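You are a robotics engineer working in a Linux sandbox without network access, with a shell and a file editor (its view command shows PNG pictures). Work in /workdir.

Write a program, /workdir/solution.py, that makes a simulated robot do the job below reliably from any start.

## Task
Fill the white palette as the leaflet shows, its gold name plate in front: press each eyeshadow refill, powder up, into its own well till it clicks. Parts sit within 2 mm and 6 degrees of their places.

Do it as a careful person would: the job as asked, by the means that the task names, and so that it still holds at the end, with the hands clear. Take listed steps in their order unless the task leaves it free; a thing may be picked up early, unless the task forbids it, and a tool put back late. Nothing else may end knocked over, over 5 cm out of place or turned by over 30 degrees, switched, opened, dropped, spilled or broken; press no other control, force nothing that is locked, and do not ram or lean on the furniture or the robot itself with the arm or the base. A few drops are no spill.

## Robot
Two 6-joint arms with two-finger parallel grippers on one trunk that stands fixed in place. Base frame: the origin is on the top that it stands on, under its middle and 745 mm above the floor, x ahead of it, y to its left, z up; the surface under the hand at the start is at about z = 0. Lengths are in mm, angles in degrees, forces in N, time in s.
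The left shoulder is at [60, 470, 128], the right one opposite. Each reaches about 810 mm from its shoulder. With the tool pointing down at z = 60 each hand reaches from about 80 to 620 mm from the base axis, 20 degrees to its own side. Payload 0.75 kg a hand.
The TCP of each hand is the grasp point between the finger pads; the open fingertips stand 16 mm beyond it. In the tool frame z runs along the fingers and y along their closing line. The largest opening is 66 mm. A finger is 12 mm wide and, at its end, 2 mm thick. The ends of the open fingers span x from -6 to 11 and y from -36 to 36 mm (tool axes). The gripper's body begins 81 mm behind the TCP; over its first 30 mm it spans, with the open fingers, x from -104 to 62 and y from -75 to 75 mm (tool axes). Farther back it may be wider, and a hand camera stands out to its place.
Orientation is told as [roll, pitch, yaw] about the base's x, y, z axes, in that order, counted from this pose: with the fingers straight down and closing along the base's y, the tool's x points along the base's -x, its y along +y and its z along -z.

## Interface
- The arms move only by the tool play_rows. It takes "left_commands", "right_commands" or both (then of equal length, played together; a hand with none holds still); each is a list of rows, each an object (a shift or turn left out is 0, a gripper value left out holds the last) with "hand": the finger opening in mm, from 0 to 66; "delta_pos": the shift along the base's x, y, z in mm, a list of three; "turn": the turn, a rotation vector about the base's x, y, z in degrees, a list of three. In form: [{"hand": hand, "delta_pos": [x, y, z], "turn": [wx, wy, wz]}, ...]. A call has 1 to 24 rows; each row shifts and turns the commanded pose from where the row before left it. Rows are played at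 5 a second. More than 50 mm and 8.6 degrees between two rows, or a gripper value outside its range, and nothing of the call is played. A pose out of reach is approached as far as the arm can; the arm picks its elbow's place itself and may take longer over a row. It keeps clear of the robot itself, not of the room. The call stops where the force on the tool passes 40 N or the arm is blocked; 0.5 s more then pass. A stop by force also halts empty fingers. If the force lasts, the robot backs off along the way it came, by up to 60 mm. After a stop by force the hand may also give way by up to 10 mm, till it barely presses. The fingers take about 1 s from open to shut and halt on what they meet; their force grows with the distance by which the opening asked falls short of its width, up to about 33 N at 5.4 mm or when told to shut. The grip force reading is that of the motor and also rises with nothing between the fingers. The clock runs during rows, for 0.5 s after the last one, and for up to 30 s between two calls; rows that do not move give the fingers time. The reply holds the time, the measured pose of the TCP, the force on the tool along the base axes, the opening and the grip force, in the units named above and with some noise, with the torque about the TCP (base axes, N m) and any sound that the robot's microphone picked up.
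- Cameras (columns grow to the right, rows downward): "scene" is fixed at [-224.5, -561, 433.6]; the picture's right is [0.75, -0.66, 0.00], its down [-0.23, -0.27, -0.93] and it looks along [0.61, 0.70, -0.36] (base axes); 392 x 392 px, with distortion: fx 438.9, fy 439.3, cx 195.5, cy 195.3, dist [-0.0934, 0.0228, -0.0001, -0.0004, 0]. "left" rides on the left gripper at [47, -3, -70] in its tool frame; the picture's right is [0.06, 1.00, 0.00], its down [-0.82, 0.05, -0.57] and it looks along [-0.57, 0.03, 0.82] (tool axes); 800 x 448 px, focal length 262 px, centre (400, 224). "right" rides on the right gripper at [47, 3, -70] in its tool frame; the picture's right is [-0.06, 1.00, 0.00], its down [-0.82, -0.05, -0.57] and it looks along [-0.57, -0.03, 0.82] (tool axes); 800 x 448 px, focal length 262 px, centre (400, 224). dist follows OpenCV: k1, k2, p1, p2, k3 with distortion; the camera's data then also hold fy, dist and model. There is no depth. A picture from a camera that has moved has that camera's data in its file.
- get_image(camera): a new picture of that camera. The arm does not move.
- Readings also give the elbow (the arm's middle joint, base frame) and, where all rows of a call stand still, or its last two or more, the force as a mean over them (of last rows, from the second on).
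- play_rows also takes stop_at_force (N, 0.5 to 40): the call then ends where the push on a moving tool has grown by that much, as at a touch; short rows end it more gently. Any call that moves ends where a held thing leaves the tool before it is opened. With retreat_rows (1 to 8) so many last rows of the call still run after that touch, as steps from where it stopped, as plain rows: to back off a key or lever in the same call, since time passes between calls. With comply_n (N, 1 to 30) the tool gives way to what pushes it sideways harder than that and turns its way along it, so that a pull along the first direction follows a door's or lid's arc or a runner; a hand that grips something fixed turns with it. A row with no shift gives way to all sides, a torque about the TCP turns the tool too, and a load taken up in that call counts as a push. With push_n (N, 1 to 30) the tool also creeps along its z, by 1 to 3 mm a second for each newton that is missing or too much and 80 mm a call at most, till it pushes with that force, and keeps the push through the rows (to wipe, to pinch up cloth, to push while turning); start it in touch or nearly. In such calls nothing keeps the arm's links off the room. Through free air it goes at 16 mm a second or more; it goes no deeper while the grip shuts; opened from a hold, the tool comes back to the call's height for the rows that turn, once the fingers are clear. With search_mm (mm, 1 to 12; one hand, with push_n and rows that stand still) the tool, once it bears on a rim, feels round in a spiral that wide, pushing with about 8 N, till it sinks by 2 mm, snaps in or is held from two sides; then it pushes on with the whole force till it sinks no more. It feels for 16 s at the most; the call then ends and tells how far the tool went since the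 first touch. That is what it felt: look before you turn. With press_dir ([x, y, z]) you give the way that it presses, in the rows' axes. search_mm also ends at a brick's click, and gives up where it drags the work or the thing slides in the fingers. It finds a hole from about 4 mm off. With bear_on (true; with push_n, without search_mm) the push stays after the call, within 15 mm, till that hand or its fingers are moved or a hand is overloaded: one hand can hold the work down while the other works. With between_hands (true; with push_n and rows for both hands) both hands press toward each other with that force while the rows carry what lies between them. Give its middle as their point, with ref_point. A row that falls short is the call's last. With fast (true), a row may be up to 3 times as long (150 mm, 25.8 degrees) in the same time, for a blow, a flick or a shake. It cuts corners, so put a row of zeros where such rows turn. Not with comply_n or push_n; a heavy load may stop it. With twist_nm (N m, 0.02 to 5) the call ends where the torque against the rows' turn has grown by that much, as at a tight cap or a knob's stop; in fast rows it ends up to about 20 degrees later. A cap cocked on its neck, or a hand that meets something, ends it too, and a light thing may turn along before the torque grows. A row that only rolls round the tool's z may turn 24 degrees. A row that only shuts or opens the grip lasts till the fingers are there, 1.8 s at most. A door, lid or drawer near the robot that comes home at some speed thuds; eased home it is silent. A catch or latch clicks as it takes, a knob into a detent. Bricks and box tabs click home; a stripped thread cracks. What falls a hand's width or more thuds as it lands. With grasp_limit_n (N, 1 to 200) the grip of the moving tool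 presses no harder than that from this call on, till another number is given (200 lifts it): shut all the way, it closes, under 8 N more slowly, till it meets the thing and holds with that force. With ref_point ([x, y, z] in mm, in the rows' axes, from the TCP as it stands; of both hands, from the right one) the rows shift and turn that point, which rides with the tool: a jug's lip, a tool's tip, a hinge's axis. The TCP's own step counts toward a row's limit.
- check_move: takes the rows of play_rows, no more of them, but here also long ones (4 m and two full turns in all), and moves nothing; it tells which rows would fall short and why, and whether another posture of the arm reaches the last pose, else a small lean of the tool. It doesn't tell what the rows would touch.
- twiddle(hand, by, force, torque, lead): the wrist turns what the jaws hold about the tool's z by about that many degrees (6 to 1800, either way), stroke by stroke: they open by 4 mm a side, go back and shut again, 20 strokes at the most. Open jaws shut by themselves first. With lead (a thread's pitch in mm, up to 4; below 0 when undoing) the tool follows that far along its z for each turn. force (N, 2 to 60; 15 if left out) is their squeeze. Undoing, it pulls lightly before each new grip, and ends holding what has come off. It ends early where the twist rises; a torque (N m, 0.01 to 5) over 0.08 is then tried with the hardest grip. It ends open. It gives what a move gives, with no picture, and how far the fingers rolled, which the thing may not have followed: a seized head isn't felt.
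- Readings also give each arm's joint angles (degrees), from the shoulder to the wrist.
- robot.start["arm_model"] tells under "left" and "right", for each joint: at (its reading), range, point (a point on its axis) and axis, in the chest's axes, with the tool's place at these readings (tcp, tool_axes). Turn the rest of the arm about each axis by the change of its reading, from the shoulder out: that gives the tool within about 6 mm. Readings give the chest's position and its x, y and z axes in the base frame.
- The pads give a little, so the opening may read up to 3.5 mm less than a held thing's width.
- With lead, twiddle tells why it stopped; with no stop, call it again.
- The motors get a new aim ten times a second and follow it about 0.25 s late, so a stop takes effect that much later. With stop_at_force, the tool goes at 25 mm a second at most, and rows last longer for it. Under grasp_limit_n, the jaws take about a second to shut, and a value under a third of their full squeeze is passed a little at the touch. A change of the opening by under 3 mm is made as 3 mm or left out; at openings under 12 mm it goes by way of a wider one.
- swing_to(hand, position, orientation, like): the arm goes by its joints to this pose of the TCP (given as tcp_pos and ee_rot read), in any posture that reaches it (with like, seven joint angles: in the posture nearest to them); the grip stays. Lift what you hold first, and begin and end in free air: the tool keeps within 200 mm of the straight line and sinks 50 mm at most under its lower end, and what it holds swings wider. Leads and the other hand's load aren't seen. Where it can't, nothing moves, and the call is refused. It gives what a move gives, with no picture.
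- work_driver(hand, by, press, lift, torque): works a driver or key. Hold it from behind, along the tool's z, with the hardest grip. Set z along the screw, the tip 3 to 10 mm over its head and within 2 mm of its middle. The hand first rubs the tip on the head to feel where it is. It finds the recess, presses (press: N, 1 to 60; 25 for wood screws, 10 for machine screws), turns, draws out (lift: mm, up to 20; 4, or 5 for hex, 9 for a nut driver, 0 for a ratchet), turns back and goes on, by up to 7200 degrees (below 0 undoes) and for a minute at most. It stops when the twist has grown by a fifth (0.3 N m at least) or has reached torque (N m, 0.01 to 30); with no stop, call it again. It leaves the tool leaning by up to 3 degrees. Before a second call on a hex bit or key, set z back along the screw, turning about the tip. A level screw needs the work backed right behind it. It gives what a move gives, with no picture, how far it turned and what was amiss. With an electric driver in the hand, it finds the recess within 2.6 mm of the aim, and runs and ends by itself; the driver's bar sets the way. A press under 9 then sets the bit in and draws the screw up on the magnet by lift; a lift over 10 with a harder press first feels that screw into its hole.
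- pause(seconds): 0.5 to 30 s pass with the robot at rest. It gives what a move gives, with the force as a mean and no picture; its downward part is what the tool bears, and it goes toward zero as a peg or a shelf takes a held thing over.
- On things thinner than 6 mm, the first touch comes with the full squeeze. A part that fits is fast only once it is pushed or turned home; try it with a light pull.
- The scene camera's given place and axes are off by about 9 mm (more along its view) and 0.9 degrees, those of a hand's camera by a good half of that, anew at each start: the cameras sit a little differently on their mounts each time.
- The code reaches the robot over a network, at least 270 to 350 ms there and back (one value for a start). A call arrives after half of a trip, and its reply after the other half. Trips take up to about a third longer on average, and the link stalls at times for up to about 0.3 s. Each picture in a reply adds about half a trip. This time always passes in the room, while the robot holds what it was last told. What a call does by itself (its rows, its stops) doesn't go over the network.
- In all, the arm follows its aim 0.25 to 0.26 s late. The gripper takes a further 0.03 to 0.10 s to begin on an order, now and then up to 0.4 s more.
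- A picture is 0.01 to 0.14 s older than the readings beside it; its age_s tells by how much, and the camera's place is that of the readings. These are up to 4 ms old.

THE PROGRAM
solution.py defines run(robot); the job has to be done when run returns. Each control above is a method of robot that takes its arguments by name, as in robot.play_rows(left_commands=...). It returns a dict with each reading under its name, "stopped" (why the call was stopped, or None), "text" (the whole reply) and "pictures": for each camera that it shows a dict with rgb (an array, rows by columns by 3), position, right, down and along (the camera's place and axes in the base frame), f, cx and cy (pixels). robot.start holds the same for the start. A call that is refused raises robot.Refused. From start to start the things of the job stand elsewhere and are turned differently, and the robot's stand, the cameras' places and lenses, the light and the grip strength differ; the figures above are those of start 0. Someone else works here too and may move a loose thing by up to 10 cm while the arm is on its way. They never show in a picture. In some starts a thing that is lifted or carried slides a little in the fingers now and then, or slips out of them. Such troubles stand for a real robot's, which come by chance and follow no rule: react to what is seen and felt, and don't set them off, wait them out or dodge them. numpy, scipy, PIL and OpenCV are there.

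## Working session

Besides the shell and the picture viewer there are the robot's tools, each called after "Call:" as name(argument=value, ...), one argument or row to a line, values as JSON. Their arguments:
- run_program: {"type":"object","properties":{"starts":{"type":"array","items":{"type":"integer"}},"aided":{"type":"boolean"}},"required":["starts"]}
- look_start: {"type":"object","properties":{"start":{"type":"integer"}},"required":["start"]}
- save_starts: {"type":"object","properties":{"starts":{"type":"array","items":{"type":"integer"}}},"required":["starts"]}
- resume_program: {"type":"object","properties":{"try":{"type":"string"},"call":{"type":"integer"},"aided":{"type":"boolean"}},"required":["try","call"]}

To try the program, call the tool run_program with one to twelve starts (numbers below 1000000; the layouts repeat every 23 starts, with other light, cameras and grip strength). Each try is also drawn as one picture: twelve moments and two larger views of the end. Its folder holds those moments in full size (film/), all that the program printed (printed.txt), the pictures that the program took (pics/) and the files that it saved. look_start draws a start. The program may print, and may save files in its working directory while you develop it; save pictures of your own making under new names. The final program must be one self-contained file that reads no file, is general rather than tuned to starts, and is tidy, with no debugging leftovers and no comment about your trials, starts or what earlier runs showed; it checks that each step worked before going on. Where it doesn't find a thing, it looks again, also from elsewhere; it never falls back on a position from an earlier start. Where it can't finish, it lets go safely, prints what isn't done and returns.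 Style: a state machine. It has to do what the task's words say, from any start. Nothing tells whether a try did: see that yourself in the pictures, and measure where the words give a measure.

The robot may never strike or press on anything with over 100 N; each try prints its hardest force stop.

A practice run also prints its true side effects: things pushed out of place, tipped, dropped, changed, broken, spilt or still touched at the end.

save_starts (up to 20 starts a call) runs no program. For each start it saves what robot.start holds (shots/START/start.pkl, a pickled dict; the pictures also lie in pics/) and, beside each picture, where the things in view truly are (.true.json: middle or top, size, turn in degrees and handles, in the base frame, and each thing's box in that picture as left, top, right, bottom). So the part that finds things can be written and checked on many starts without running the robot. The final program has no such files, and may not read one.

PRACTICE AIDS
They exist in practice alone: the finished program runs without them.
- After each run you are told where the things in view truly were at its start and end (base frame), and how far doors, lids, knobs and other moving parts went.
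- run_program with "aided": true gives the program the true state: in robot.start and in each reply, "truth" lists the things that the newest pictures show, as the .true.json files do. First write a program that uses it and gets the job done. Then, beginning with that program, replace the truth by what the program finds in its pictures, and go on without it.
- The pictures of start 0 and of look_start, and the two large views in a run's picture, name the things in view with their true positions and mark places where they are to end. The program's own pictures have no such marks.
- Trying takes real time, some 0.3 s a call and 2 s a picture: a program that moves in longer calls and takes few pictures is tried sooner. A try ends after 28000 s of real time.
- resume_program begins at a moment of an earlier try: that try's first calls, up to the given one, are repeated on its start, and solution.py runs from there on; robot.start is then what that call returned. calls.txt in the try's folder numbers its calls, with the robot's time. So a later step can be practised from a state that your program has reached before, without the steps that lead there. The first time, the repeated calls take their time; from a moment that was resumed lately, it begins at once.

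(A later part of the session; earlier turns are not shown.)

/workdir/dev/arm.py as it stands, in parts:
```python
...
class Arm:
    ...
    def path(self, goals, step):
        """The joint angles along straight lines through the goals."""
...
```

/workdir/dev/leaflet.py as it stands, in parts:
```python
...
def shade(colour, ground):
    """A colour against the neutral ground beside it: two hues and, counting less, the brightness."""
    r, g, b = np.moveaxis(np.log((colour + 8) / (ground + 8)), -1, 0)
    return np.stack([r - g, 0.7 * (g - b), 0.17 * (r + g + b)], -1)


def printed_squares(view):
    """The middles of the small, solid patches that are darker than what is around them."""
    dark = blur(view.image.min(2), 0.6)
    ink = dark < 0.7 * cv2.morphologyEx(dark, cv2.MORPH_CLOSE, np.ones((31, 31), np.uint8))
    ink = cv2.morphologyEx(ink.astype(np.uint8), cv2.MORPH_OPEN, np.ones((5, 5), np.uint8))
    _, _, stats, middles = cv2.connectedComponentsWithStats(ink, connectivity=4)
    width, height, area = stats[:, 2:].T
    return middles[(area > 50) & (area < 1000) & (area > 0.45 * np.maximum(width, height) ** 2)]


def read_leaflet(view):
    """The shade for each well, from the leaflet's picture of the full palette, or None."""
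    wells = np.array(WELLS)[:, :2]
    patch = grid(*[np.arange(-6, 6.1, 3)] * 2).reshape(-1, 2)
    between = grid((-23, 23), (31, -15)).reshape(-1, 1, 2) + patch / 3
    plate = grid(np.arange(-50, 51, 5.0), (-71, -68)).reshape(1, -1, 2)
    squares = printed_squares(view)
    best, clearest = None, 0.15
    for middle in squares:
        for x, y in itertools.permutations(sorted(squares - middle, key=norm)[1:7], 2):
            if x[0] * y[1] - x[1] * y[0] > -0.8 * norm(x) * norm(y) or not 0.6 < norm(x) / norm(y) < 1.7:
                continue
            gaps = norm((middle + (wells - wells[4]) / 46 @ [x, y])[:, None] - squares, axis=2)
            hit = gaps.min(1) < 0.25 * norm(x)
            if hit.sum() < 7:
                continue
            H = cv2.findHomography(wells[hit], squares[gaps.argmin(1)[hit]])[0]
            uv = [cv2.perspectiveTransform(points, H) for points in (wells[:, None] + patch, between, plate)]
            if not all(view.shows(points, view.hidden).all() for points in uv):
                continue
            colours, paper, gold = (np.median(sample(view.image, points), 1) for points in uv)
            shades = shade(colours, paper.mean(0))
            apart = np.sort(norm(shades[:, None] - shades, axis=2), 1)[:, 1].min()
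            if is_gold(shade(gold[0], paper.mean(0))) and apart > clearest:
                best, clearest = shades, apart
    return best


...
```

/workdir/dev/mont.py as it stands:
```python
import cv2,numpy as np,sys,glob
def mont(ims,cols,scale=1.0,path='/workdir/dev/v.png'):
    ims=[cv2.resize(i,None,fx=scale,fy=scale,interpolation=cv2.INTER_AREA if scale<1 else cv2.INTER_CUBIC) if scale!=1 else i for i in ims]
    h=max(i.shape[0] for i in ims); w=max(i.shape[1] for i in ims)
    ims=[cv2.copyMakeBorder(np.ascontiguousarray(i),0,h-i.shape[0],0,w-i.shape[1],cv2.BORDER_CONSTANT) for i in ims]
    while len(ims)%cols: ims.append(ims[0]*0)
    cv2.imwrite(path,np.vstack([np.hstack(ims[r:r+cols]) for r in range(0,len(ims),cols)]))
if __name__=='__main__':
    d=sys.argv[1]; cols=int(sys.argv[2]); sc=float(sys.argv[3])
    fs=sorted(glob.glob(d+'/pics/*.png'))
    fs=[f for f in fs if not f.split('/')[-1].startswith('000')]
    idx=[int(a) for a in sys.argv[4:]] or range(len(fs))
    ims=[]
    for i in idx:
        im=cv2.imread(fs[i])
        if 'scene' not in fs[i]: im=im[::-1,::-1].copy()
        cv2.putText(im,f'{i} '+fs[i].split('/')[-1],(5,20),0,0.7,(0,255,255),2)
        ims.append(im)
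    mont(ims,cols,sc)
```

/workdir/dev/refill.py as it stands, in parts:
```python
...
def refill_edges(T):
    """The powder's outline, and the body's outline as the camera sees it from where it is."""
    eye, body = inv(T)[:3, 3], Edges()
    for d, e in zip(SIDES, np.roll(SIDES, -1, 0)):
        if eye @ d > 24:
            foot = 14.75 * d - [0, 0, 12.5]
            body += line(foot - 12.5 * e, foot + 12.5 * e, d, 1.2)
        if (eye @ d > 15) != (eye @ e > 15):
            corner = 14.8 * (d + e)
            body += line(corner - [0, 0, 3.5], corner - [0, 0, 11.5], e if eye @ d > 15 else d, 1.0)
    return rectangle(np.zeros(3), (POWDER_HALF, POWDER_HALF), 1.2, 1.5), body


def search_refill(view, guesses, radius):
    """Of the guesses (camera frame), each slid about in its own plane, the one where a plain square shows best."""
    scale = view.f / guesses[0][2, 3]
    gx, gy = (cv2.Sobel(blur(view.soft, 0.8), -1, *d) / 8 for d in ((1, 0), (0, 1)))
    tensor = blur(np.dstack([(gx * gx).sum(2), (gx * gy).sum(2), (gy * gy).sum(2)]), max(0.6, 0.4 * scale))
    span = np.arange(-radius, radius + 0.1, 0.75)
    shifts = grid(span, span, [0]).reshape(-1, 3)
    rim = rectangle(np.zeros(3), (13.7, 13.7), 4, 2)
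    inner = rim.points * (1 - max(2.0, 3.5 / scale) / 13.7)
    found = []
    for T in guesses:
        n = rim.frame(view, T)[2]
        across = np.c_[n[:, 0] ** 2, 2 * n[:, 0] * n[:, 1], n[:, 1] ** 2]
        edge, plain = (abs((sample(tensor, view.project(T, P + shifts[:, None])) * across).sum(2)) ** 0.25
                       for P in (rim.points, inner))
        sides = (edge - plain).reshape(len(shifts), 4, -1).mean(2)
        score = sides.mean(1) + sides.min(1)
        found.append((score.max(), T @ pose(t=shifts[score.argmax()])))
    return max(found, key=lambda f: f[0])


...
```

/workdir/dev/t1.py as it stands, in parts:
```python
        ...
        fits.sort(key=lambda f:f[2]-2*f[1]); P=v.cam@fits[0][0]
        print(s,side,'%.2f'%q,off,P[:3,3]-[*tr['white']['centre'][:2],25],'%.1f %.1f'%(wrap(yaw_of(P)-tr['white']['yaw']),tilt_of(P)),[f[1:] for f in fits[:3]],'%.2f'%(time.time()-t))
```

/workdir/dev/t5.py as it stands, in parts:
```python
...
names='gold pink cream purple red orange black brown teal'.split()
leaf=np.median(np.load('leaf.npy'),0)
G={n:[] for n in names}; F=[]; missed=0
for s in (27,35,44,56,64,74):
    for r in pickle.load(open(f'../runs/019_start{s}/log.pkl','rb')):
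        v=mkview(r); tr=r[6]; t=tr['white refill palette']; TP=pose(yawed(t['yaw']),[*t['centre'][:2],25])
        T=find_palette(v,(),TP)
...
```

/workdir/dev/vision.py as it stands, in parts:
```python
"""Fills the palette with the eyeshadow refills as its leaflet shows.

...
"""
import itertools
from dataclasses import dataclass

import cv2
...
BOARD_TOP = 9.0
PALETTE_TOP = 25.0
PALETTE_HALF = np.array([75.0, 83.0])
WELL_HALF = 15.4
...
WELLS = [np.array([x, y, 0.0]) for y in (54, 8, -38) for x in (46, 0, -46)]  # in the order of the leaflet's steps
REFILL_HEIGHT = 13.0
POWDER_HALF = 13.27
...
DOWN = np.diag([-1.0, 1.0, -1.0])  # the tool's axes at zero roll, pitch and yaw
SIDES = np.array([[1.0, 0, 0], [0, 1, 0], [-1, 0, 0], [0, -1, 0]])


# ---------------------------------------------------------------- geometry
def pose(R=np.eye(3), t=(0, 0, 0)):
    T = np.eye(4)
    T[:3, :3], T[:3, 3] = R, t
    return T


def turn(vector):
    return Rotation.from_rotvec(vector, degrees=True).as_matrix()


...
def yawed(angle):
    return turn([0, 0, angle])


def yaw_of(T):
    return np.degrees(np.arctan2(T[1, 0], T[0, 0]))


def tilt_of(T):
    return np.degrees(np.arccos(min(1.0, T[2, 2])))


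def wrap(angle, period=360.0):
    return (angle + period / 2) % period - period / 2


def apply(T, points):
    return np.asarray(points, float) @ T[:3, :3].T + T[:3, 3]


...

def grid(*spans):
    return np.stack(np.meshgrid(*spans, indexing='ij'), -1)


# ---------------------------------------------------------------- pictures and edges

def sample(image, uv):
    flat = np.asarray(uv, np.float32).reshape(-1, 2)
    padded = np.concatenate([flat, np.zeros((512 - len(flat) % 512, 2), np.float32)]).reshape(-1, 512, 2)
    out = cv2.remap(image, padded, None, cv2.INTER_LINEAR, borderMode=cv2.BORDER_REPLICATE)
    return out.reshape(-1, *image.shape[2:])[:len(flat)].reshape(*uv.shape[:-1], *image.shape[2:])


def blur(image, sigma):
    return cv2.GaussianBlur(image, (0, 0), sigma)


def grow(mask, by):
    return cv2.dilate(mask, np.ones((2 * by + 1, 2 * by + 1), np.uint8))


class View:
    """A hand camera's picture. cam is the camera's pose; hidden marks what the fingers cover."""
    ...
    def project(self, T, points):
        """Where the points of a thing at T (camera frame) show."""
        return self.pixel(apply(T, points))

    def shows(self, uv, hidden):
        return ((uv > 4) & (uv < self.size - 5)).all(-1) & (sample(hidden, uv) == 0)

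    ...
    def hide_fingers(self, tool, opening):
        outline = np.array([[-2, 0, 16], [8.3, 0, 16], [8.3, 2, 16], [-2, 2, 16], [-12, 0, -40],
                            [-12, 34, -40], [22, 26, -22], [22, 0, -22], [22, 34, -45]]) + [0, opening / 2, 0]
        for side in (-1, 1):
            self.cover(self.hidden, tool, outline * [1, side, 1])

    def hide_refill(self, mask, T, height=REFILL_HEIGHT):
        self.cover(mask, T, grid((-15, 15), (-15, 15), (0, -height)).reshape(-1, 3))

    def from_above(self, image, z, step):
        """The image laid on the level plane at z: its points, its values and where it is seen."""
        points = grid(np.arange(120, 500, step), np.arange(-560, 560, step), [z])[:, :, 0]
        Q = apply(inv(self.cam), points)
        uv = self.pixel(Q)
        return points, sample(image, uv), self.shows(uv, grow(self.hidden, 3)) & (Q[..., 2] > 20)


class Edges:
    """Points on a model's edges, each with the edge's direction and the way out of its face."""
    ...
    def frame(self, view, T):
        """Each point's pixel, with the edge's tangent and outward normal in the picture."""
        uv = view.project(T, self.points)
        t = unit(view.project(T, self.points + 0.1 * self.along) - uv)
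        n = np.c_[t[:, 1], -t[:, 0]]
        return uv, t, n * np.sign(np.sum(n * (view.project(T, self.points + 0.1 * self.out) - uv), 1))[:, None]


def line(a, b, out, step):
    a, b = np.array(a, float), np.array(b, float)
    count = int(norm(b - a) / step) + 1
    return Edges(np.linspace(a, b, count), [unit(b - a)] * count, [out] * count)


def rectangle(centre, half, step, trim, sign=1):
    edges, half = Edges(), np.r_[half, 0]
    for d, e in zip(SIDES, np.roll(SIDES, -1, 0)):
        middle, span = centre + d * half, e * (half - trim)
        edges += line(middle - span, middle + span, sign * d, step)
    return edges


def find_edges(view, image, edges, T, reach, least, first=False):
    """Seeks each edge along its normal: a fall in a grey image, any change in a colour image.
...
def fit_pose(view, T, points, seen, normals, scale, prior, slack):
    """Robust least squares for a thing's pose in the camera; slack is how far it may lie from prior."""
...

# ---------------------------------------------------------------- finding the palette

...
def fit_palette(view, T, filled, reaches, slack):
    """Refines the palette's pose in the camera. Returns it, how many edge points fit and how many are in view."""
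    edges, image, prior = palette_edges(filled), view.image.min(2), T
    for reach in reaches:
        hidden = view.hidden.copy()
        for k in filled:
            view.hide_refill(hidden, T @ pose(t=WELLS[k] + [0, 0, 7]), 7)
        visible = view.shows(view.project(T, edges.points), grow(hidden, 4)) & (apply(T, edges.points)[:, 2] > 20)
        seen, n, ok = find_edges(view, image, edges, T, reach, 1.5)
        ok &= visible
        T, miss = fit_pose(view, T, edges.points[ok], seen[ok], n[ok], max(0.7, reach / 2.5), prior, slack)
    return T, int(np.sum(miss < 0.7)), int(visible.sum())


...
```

```bash
mkdir -p /workdir/src; cd /workdir/src; python3 - <<'E'
s=open('../dev/vision.py').read()
head=s[:s.index('# ---------------------------------------------------------------- finding the palette')]
head=head.replace("import itertools\nfrom dataclasses","import itertools\nfrom collections import Counter\nfrom dataclasses")
head=head.replace("""SIDES = np.array([[1.0, 0, 0], [0, 1, 0], [-1, 0, 0], [0, -1, 0]])
""","""SIDES = np.array([[1.0, 0, 0], [0, 1, 0], [-1, 0, 0], [0, -1, 0]])
CORNERS = SIDES + np.roll(SIDES, 1, 0)
""")
head=head.replace("""def grid(*spans):
    return np.stack(np.meshgrid(*spans, indexing='ij'), -1)
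""",'''def grid(*spans):
    return np.stack(np.meshgrid(*spans, indexing='ij'), -1).astype(float)


def gap(T, half, points):
    """How far the points lie outside a rectangle at T, seen from above; below 0 inside it."""
    beyond = abs(apply(inv(T), points)[..., :2]) - half
    return norm(np.maximum(beyond, 0), axis=-1) + np.minimum(beyond.max(-1), 0)


def squared_up(T, yaw):
    """The pose of a square thing, counted from the side that comes nearest to that yaw."""
    return T @ pose(yawed(90 * np.round((yaw - yaw_of(T)) / 90)))
''')
open('a_base.py','w').write(head.rstrip()+'\n')
E
cat > b_see.py <<'E'


# ---------------------------------------------------------------- colours and the leaflet

PLATE = grid(np.arange(-50, 51, 5), (-73, -66), [0]).reshape(-1, 3)


def shade(colour, ground):
    """A colour against the neutral ground beside it: two hues and, counting less, the brightness."""
    r, g, b = np.moveaxis(np.log((colour + 8) / (ground + 8)), -1, 0)
    return np.stack([r - g, 0.7 * (g - b), 0.17 * (r + g + b)], -1)


def unlikeness(seen, wanted):
    """Under 1 where two shades may be the same powder."""
    play = 0.11 + 0.15 * norm(wanted[..., :2], axis=-1)
    return np.hypot(norm((seen - wanted)[..., :2], axis=-1) / play, (seen - wanted)[..., 2] / 0.25)


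def is_gold(tint):
    return tint[1] > 0.2 and 0 < tint[0] < tint[1]


def printed_squares(view):
    """The middles of the small, solid patches that are darker than what is around them."""
    dark = blur(view.image.min(2), 0.6)
    ink = dark < 0.7 * cv2.morphologyEx(dark, cv2.MORPH_CLOSE, np.ones((31, 31), np.uint8))
    ink = cv2.morphologyEx(ink.astype(np.uint8), cv2.MORPH_OPEN, np.ones((5, 5), np.uint8))
    _, _, stats, middles = cv2.connectedComponentsWithStats(ink, connectivity=4)
    width, height, area = stats[:, 2:].T
    return middles[(area > 50) & (area < 1000) & (area > 0.45 * np.maximum(width, height) ** 2)]


def read_leaflet(view):
    """The shade for each well, from the leaflet's picture of the full palette, or None."""
    wells = np.array(WELLS)[:, :2]
    patch = grid(*[np.arange(-6, 7, 3)] * 2).reshape(-1, 2)
    between = grid((-23, 23), (31, -15)).reshape(-1, 1, 2) + patch / 3
    squares = printed_squares(view)
    best, clearest = None, 0.15
    for middle in squares:
        for x, y in itertools.permutations(sorted(squares - middle, key=norm)[1:7], 2):
            if x[1] * y[0] - x[0] * y[1] < 0.8 * norm(x) * norm(y) or not 0.6 < norm(x) / norm(y) < 1.7:
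                continue
            misses = norm((middle + (wells - wells[4]) / 46 @ [x, y])[:, None] - squares, axis=2)
            hit = misses.min(1) < 0.25 * norm(x)
            H = cv2.findHomography(wells[hit], squares[misses.argmin(1)[hit]])[0] if hit.sum() >= 7 else None
            if H is None:
                continue
            uv = [cv2.perspectiveTransform(points, H) for points in (wells[:, None] + patch, between, PLATE[None, :, :2])]
            if not all(view.shows(points, view.hidden).all() for points in uv):
                continue
            colours, paper, plate = (np.median(sample(view.image, points), 1) for points in uv)
            shades = shade(colours, paper.mean(0))
            apart = np.sort(norm(shades[:, None] - shades, axis=2), 1)[:, 1].min()
            if is_gold(shade(plate[0], paper.mean(0))) and apart > clearest:
                best, clearest = shades, apart
    return best


# ---------------------------------------------------------------- finding the palette

def palette_edges(filled):
    """The edges of the white top: its outline, the name plate and the empty wells."""
    edges = rectangle(np.zeros(3), PALETTE_HALF, 4, 12) + rectangle(np.array([0, -69.5, 0.1]), (60, 7.5), 3, 2, -1)
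    for k, well in enumerate(WELLS):
        if k not in filled:
            edges += rectangle(well, (WELL_HALF, WELL_HALF), 2.5, 2.5, -1)
    return edges


def fit_palette(view, T, filled, reaches, slack):
    """Refines the palette's pose in the camera. Returns it, how many edge points fit and how many are in view."""
    edges, image, prior = palette_edges(filled), view.image.min(2), T
    powders = sum((rectangle(WELLS[k] + [0, 0, STANDS_OUT], (POWDER_HALF,) * 2, 5, 3) for k in filled), Edges())
    points = np.vstack([edges.points, powders.points])
    for reach in reaches:
        hidden = view.hidden.copy()
        for k in filled:
            view.hide_refill(hidden, T @ pose(t=WELLS[k] + [0, 0, STANDS_OUT + 1]), STANDS_OUT + 1)
        found = [find_edges(view, image, edges, T, reach, 1.5)]
        if filled:
            found.append(find_edges(view, view.soft, powders, T, reach, 0.12, first=True))
        seen, n, ok = (np.concatenate(a) for a in zip(*found))
        visible = np.r_[view.shows(view.project(T, edges.points), grow(hidden, 4)),
                        view.shows(view.project(T, powders.points), grow(view.hidden, 4))] & (apply(T, points)[:, 2] > 20)
        ok &= visible
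        T, miss = fit_pose(view, T, points[ok], seen[ok], n[ok], max(0.7, reach / 2.5), prior, slack)
    return T, int(np.sum(miss < 0.8)), int(visible.sum())


def palette_guesses(view, filled, near=None, step=2.0):
    """The likeliest poses of the palette, near a given one or anywhere, by its edges in the view from above."""
    points, flat, seen = view.from_above(np.log(view.image.min(2) + 20), PALETTE_TOP, step)
    slope = np.dstack(np.gradient(blur(flat, 1.0)))
    slope = blur(slope * seen[..., None] / (norm(slope, axis=2, keepdims=True) + 0.04), 1.0)
    edges = palette_edges(filled) + rectangle(np.zeros(3), PALETTE_HALF, 4, 12)
    half = int(115 / step)
    slope = cv2.copyMakeBorder(slope, half, half, half, half, cv2.BORDER_CONSTANT)
    allowed = True if near is None else norm(points - near[:3, 3], axis=2) < 25
    found = []
    for yaw in np.arange(0, 360, 6) if near is None else yaw_of(near) + np.arange(-9, 10, 3):
        R = yawed(yaw)
        template = np.zeros((2 * half + 1, 2 * half + 1, 2), np.float32)
        cells = ((edges.points @ R.T)[:, :2] / step).round().astype(int) + half
        np.add.at(template, tuple(cells.T), -(edges.out @ R.T)[:, :2])
        score = cv2.matchTemplate(slope, template, cv2.TM_CCORR) * allowed
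        found.append((score.max(), pose(R, points[np.unravel_index(score.argmax(), score.shape)])))
    scores = np.array([score for score, _ in found])
    best = np.flatnonzero(scores == maximum_filter(scores, 7, mode='wrap'))
    return [found[k][1] for k in sorted(best, key=lambda k: -scores[k])[:6]]


def shows_plate(view, T):
    """Whether the name plate is in view, and gold, where a palette at T has it."""
    plate, white = (view.project(T, PLATE * [1, y, 1] + [0, shift, 0]) for y, shift in ((1, 0), (0, -58)))
    seen = view.shows(plate, view.hidden)
    return seen.sum() >= 10 and is_gold(shade(*(np.median(sample(view.image, uv[seen]), 0) for uv in (plate, white))))


def find_palette(view, filled, guess=None):
    """The palette's pose in the camera, or None. Seeks it at the guess (base frame), near it, then everywhere."""
    def fits(guesses, reaches, slack):
        found = [fit_palette(view, inv(view.cam) @ G, filled, reaches, slack) for G in guesses]
        return sorted(found, key=lambda fit: fit[2] - 2 * fit[1])

    wide = (8, 6, 4, 3, 2, 2), [30, 30, 20, 5, 5, 10]
    if guess is not None:
        T, good, visible = fits([guess], (10, 7, 5, 3, 2), [10, 10, 3, 1, 1, 5])[0]
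        if good < 0.85 * visible:
            again = fits(palette_guesses(view, filled, guess), *wide)[0]
            T, good, visible = max((T, good, visible), again, key=lambda fit: 2 * fit[1] - fit[2])
        if good >= 70 and good >= 0.75 * visible:
            return T
    for T, good, visible in fits(palette_guesses(view, filled), *wide):
        if good >= 90 and good >= 0.72 * visible and tilt_of(view.cam @ T) < 12 and shows_plate(view, T):
            return T
    return None


# ---------------------------------------------------------------- finding the refills

FLAT = [5, 5, 1, 0.2, 0.2, 5]  # the slack of a fit where the refill lies flat
ANYHOW = [5, 5, 3, 4, 4, 5]


def refill_edges(T):
    """The powder's outline, and the body's outline as the camera sees it from where it is."""
    eye, body = inv(T)[:3, 3], Edges()
    for d, e in zip(SIDES, np.roll(SIDES, -1, 0)):
        if eye @ d > 24:
            foot = 14.75 * d - [0, 0, 12.5]
            body += line(foot - 12.5 * e, foot + 12.5 * e, d, 1.2)
        if (eye @ d > 15) != (eye @ e > 15):
            corner = 14.8 * (d + e)
            body += line(corner - [0, 0, 3.5], corner - [0, 0, 11.5], e if eye @ d > 15 else d, 1.0)
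    return rectangle(np.zeros(3), (POWDER_HALF, POWDER_HALF), 1.2, 1.5), body


def search_refill(view, guesses, radius):
    """Of the guesses (camera frame), each slid about in its own plane, the one where a plain square shows best."""
    scale = view.f / guesses[0][2, 3]
    gx, gy = (cv2.Sobel(blur(view.soft, 0.8), -1, *d) / 8 for d in ((1, 0), (0, 1)))
    tensor = blur(np.dstack([(gx * gx).sum(2), (gx * gy).sum(2), (gy * gy).sum(2)]), max(0.6, 0.4 * scale))
    span = np.arange(-radius, radius + 0.1, 0.75)
    shifts = grid(span, span, [0]).reshape(-1, 3)
    rim = rectangle(np.zeros(3), (13.7, 13.7), 4, 2)
    inner = rim.points * (1 - max(2.0, 3.5 / scale) / 13.7)
    found = []
    for T in guesses:
        n = rim.frame(view, T)[2]
        across = np.c_[n[:, 0] ** 2, 2 * n[:, 0] * n[:, 1], n[:, 1] ** 2]
        edge, plain = (abs((sample(tensor, view.project(T, P + shifts[:, None])) * across).sum(2)) ** 0.25
                       for P in (rim.points, inner))
        sides = (edge - plain).reshape(len(shifts), 4, -1).mean(2)
        score = sides.mean(1) + sides.min(1)
        found.append((score.max(), T @ pose(t=shifts[score.argmax()])))
    return max(found, key=lambda f: f[0])


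def fit_refill(view, T, slack, whole):
    """Refines a refill's pose in the camera, by its powder or its whole outline. Returns it and the share that fits."""
    prior = T
    for reach in np.maximum(2, np.round(np.array([3, 2.5, 2, 1.6]) * view.f / T[2, 3]) / 2):
        powder, body = refill_edges(T)
        parts = [(powder, True)] + [(body, False)] * (whole and len(body) > 0)
        points = np.vstack([edges.points for edges, _ in parts])
        found = [find_edges(view, view.soft, edges, T, reach, 0.12, first) for edges, first in parts]
        seen, n, ok = (np.concatenate(a) for a in zip(*found))
        ok &= view.shows(seen, view.hidden)
        T, miss = fit_pose(view, T, points[ok], seen[ok], n[ok], max(0.8, reach / 2.5), prior, slack)
    good = np.zeros(len(points))
    good[ok] = miss < max(1.0, 0.5 * view.f / T[2, 3])
    return T, good[:len(powder)].mean()


def measure_refill(view, guesses, radius, slack, whole=True):
    """The pose of the refill near the guesses (all in the base frame), and how clearly it shows."""
    score, T = search_refill(view, [inv(view.cam) @ G for G in guesses], radius)
    T, share = fit_refill(view, T, slack, whole)
    return view.cam @ T, score * share


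def turned_a_little(T):
    return [T @ pose(yawed(angle)) for angle in (0, -3, 3, -7, 7)]


def powder_colours(view, T):
    return sample(view.image, view.project(inv(view.cam) @ T, grid(*[np.arange(-10, 11, 4)] * 2, [0]).reshape(-1, 3)))


@dataclass
class Sighting:
    """A refill as it was seen. flat tells that it lies flat on the board."""
    pose: np.ndarray
    shade: np.ndarray
    clearness: float
    flat: bool


class Overview:
    """A picture laid on the plane of the refills' powder, in which they stand out from the board by their shade."""
    CLEAR = 0.22

    def __init__(self, view, palette):
        self.view, self.palette = view, palette
        self.points, self.flat, self.seen = view.from_above(view.image, BOARD_TOP + REFILL_HEIGHT, 2.0)
        self.seen &= norm(self.points - view.cam[:3, 3], axis=2) < 420
        self.bare = self.seen & (gap(palette, PALETTE_HALF, self.points) > 8)

    def ground(self, point):
        """The board's colour around the point."""
        near = np.argsort(norm(self.points[self.bare] - point, axis=1))[:2500]
        return np.median(self.flat[self.bare][near], 0)

    def patches(self):
        """The middles of the patches that are as large as a refill and tinted or black."""
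        if self.bare.sum() < 500:
            return []
        shades = shade(blur(self.flat, 1.0), self.ground(self.points[self.seen].mean(0)))
        standing_out = np.maximum(norm(shades[..., :2], axis=2), -0.3 * shades[..., 2]) * self.seen
        standing_out = blur(cv2.erode(standing_out, np.ones((9, 9), np.uint8)), 1.5)
        peaks = (standing_out == maximum_filter(standing_out, 15)) & (standing_out > 0.07)
        return self.points[peaks][np.argsort(-standing_out[peaks])[:14]]

    def sighting(self, point, heights, tilts):
        """The refill that the camera sees toward the point, with its powder at one of the heights, or None."""
        eye = self.view.cam[:3, 3]
        places = [eye + (point - eye) * (eye[2] - z) / (eye[2] - point[2]) for z in heights]
        guesses = [pose(yawed(yaw) @ turn(tilt), place) for place in places for tilt in tilts for yaw in range(0, 90, 10)]
        flat = len(guesses) == 9
        T, clearness = measure_refill(self.view, guesses, 9, FLAT if flat else ANYHOW, whole=flat)
        shades = shade(powder_colours(self.view, T), self.ground(point))
        tint = np.median(shades, 0)
        even = np.percentile(norm(shades - tint, axis=1), 90) < 0.1 + 0.1 * norm(tint)
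        in_view = self.view.shows(self.view.project(inv(self.view.cam) @ T, 15 * CORNERS), self.view.hidden).all()
        if clearness > self.CLEAR and even and in_view and (norm(tint[:2]) > 0.09 or tint[2] < -0.3):
            return Sighting(T, tint, clearness, flat)
        return None

    def on_board(self):
        """The refills that lie flat on the board."""
        found = [self.sighting(point, [BOARD_TOP + REFILL_HEIGHT], [np.zeros(3)])
                 for point in self.patches() if gap(self.palette, PALETTE_HALF, point) > 5]
        return [s for s in found if s and gap(self.palette, PALETTE_HALF, apply(s.pose, 13 * CORNERS)).min() > 0]

    def astray(self, wanted):
        """The refills of that shade that lie in a well, on the palette or against something."""
        tilts = [np.zeros(3), *(15 * SIDES), *(32 * SIDES)]
        places = [(point, pose(t=point)) for point in self.patches()]
        found = [self.sighting(point, (26, 32, 38), tilts) for point, T in places
                 if unlikeness(shade(np.median(powder_colours(self.view, T), 0), self.ground(point)), wanted) < 1.3]
        return [s for s in found if s]
E
sed -i 's/^REFILL_HEIGHT = 13.0/REFILL_HEIGHT = 13.0\nSTANDS_OUT = 6.0  # a seated refill above the palette/; /^WELL_DEPTH/d' a_base.py
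cat > ../dev/u2.py <<'E'
import pickle,time,json,sys
for f in ('a_base','b_see'): exec(compile(open(f'/workdir/src/{f}.py').read(),f,'exec'))
sys.path.insert(0,'/workdir/dev')
from mont import mont
np.set_printoptions(precision=2,suppress=True,linewidth=200)
names='gold pink cream purple red orange black brown teal'.split()
def mkview(rec):
    tag,rgb,read,cam,tool,op=rec[:6]
    v=View({'rgb':rgb,'f':261.8,'cx':400,'cy':224,'right':read[:3,0],'down':read[:3,1],'along':read[:3,2],'position':read[:3,3]})
    v.cam=cam;v.tool=tool;v.opening=op;v.tag=tag;v.hide_fingers(tool,op);return v
E
cat > ../dev/t6.py <<'E'
from u2 import *
leaf=np.median(np.load('leaf.npy'),0)+[.03,.05,.19]
G={n:[] for n in names}; F=[]
for s in (27,35,44,56,64,74):
    for r in pickle.load(open(f'../runs/019_start{s}/log.pkl','rb')):
        v=mkview(r); tr=r[6]; t=tr['white refill palette']; TP=pose(yawed(t['yaw']),[*t['centre'][:2],25])
        t0=time.time(); T0=find_palette(v,(),None); t1=time.time(); T=find_palette(v,(),TP); t2=time.time()
        print(s,r[0],read_leaflet(v) is not None,[None if X is None else round(wrap(yaw_of(v.cam@X)-t['yaw']),1) for X in (T0,T)],'%.1f %.1f'%(t1-t0,t2-t1),end=' ')
        if T is not None: v.cam=TP@inv(T)
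        t0=time.time(); o=Overview(v,TP); fs=o.on_board(); dt=time.time()-t0; got=set()
        for f in fs:
            d={n:norm(f.pose[:2,3]-tr[n+' eyeshadow refill']['centre'][:2]) for n in names}; n=min(d,key=d.get)
            if d[n]<14: G[n].append([*f.shade,f.clearness,d[n],unlikeness(f.shade,leaf[names.index(n)]),np.sort(unlikeness(f.shade,leaf))[1]]); got.add(n)
            else: print('FALSE',f.pose[:3,3],f.shade,f.clearness)
        vis=[n for n in names if v.shows(v.project(inv(v.cam)@pose(yawed(tr[n+' eyeshadow refill']['yaw']),[*tr[n+' eyeshadow refill']['centre'][:2],22]),15*CORNERS),v.hidden).all() and norm(v.cam[:3,3]-tr[n+' eyeshadow refill']['centre'])<400]
        print(len(o.patches()),len(fs),'missed',set(vis)-got,'%.1f'%dt,[(names[k],x.pose[:3,3]) for k in (0,2,6) for x in o.astray(leaf[k]) if gap(TP,PALETTE_HALF,x.pose[:3,3])<0])
for k,n in enumerate(names):
    g=np.array(G[n]); print(n,len(g),'shade',np.median(g[:,:3],0),g[:,:3].std(0),'clear',np.percentile(g[:,3],[0,10,50]),'err',np.percentile(g[:,4],[50,90,100]),'unlike',g[:,5].max().round(2),g[:,6].min().round(2))
E
cd ../dev; python3 t6.py
```

```text
27 right True [np.float64(-1.7), np.float64(-1.7)] 1.5 0.3 4 4 missed set() 0.4 []
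27 left False [np.float64(-2.5), np.float64(-2.5)] 1.2 0.0 6 3 missed {'orange', 'red'} 0.4 []
27 right True [np.float64(-1.7), np.float64(-1.7)] 1.5 0.3 4 3 missed set() 0.3 []
27 left False [np.float64(-2.5), np.float64(-2.5)] 1.2 0.1 5 3 missed {'orange'} 0.5 []
27 right True [np.float64(-1.7), np.float64(-1.7)] 1.5 0.3 3 2 missed set() 0.3 []
27 left False [np.float64(-2.5), np.float64(-2.5)] 1.5 0.0 3 2 missed set() 0.3 []
35 right True [np.float64(0.5), np.float64(0.5)] 1.2 0.0 4 3 missed {'brown'} 0.3 []
35 left True [np.float64(2.5), np.float64(2.5)] 1.4 0.2 7 5 missed set() 0.4 []
35 right False [np.float64(0.5), np.float64(0.5)] 1.2 0.0 3 1 missed set() 0.2 []
35 left True [np.float64(2.5), np.float64(2.5)] 1.5 0.3 5 2 missed set() 0.4 []
35 right False [None, np.float64(0.6)] 1.8 0.0 3 1 missed {'brown'} 0.2 []
35 left False [None, np.float64(2.5)] 1.6 0.3 3 2 missed set() 0.3 []
44 right True [np.float64(2.9), np.float64(2.9)] 1.3 0.0 7 4 missed set() 0.5 []
44 left False [np.float64(1.1), np.float64(1.1)] 1.6 0.3 12 5 missed set() 0.8 []
44 right True [None, np.float64(3.3)] 1.5 0.0 4 2 missed set() 0.4 []
44 left False [None, np.float64(1.1)] 1.5 0.3 14 3 missed set() 1.2 []
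44 right True [None, np.float64(3.0)] 1.5 0.3 2 2 missed set() 0.2 []
44 left False [None, np.float64(1.1)] 1.3 0.2 4 2 missed set() 0.3 []
56 left False [None, np.float64(3.0)] 1.7 0.3 8 5 missed set() 0.8 []
56 right True [None, np.float64(-0.5)] 1.6 0.3 5 5 missed set() 0.4 []
56 left False [None, np.float64(3.2)] 1.3 0.0 6 2 missed set() 0.4 []
56 right True [None, np.float64(-0.9)] 1.4 0.2 9 4 missed set() 0.6 []
56 left False [np.float64(3.1), np.float64(3.1)] 1.2 0.0 2 2 missed set() 0.1 []
56 right True [np.float64(-1.0), np.float64(-1.0)] 1.2 0.2 4 2 missed set() 0.2 []
64 left False [None, np.float64(2.0)] 1.2 0.2 5 4 missed {'red'} 0.3 []
64 right True [None, np.float64(0.5)] 1.1 0.0 6 4 missed set() 0.4 []
64 left False [np.float64(2.1), np.float64(2.1)] 1.2 0.2 14 1 missed {'black'} 0.9 []
64 right True [np.float64(0.5), np.float64(0.5)] 1.2 0.0 3 2 missed set() 0.2 []
64 left False [np.float64(1.9), np.float64(2.0)] 1.3 0.2 3 2 missed set() 0.2 []
64 right True [np.float64(0.4), np.float64(0.4)] 1.6 0.1 2 2 missed set() 0.2 []
74 right True [np.float64(-0.6), np.float64(-0.6)] 1.5 0.3 5 4 missed set() 0.4 []
74 left True [np.float64(1.5), np.float64(1.5)] 1.6 0.3 8 6 missed set() 0.5 []
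74 right True [None, np.float64(-0.8)] 1.6 0.3 3 1 missed set() 0.2 []
74 left True [None, np.float64(1.5)] 1.5 0.3 6 2 missed set() 0.5 []
74 right True [None, np.float64(-0.6)] 1.1 0.2 3 2 missed set() 0.2 []
74 left False [None, np.float64(1.5)] 1.5 0.3 14 2 missed set() 1.2 []
gold 9 shade [ 0.27  0.62 -0.08] [0.01 0.02 0.04] clear [0.48 0.53 0.75] err [0.92 2.12 4.66] unlike 0.39 2.13
pink 8 shade [ 0.5  -0.1   0.09] [0.01 0.   0.01] clear [0.55 0.55 0.79] err [0.66 2.17 2.18] unlike 0.35 2.18
cream 11 shade [0.08 0.13 0.19] [0.01 0.01 0.04] clear [0.49 1.01 1.14] err [1.47 2.57 4.33] unlike 0.4 2.41
purple 10 shade [ 0.45 -0.48 -0.23] [0.01 0.01 0.04] clear [0.47 0.6  0.87] err [1.03 2.38 2.51] unlike 0.41 2.13
red 17 shade [ 1.08 -0.07 -0.27] [0.02 0.   0.02] clear [0.54 0.59 0.79] err [0.4  1.22 1.35] unlike 0.27 2.37
orange 11 shade [ 0.68  0.43 -0.13] [0.02 0.01 0.01] clear [0.55 0.58 0.69] err [0.95 1.75 2.82] unlike 0.5 1.93
black 11 shade [ 0.03 -0.01 -0.44] [0.   0.   0.01] clear [0.82 0.83 1.03] err [0.5  1.01 1.24] unlike 0.39 1.93
brown 16 shade [ 0.34  0.15 -0.34] [0.01 0.01 0.04] clear [0.58 0.68 0.85] err [0.82 1.97 2.37] unlike 0.43 2.14
teal 8 shade [-0.81 -0.01 -0.19] [0.01 0.   0.01] clear [0.45 0.49 0.57] err [0.37 0.9  1.56] unlike 0.18 5.88
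```

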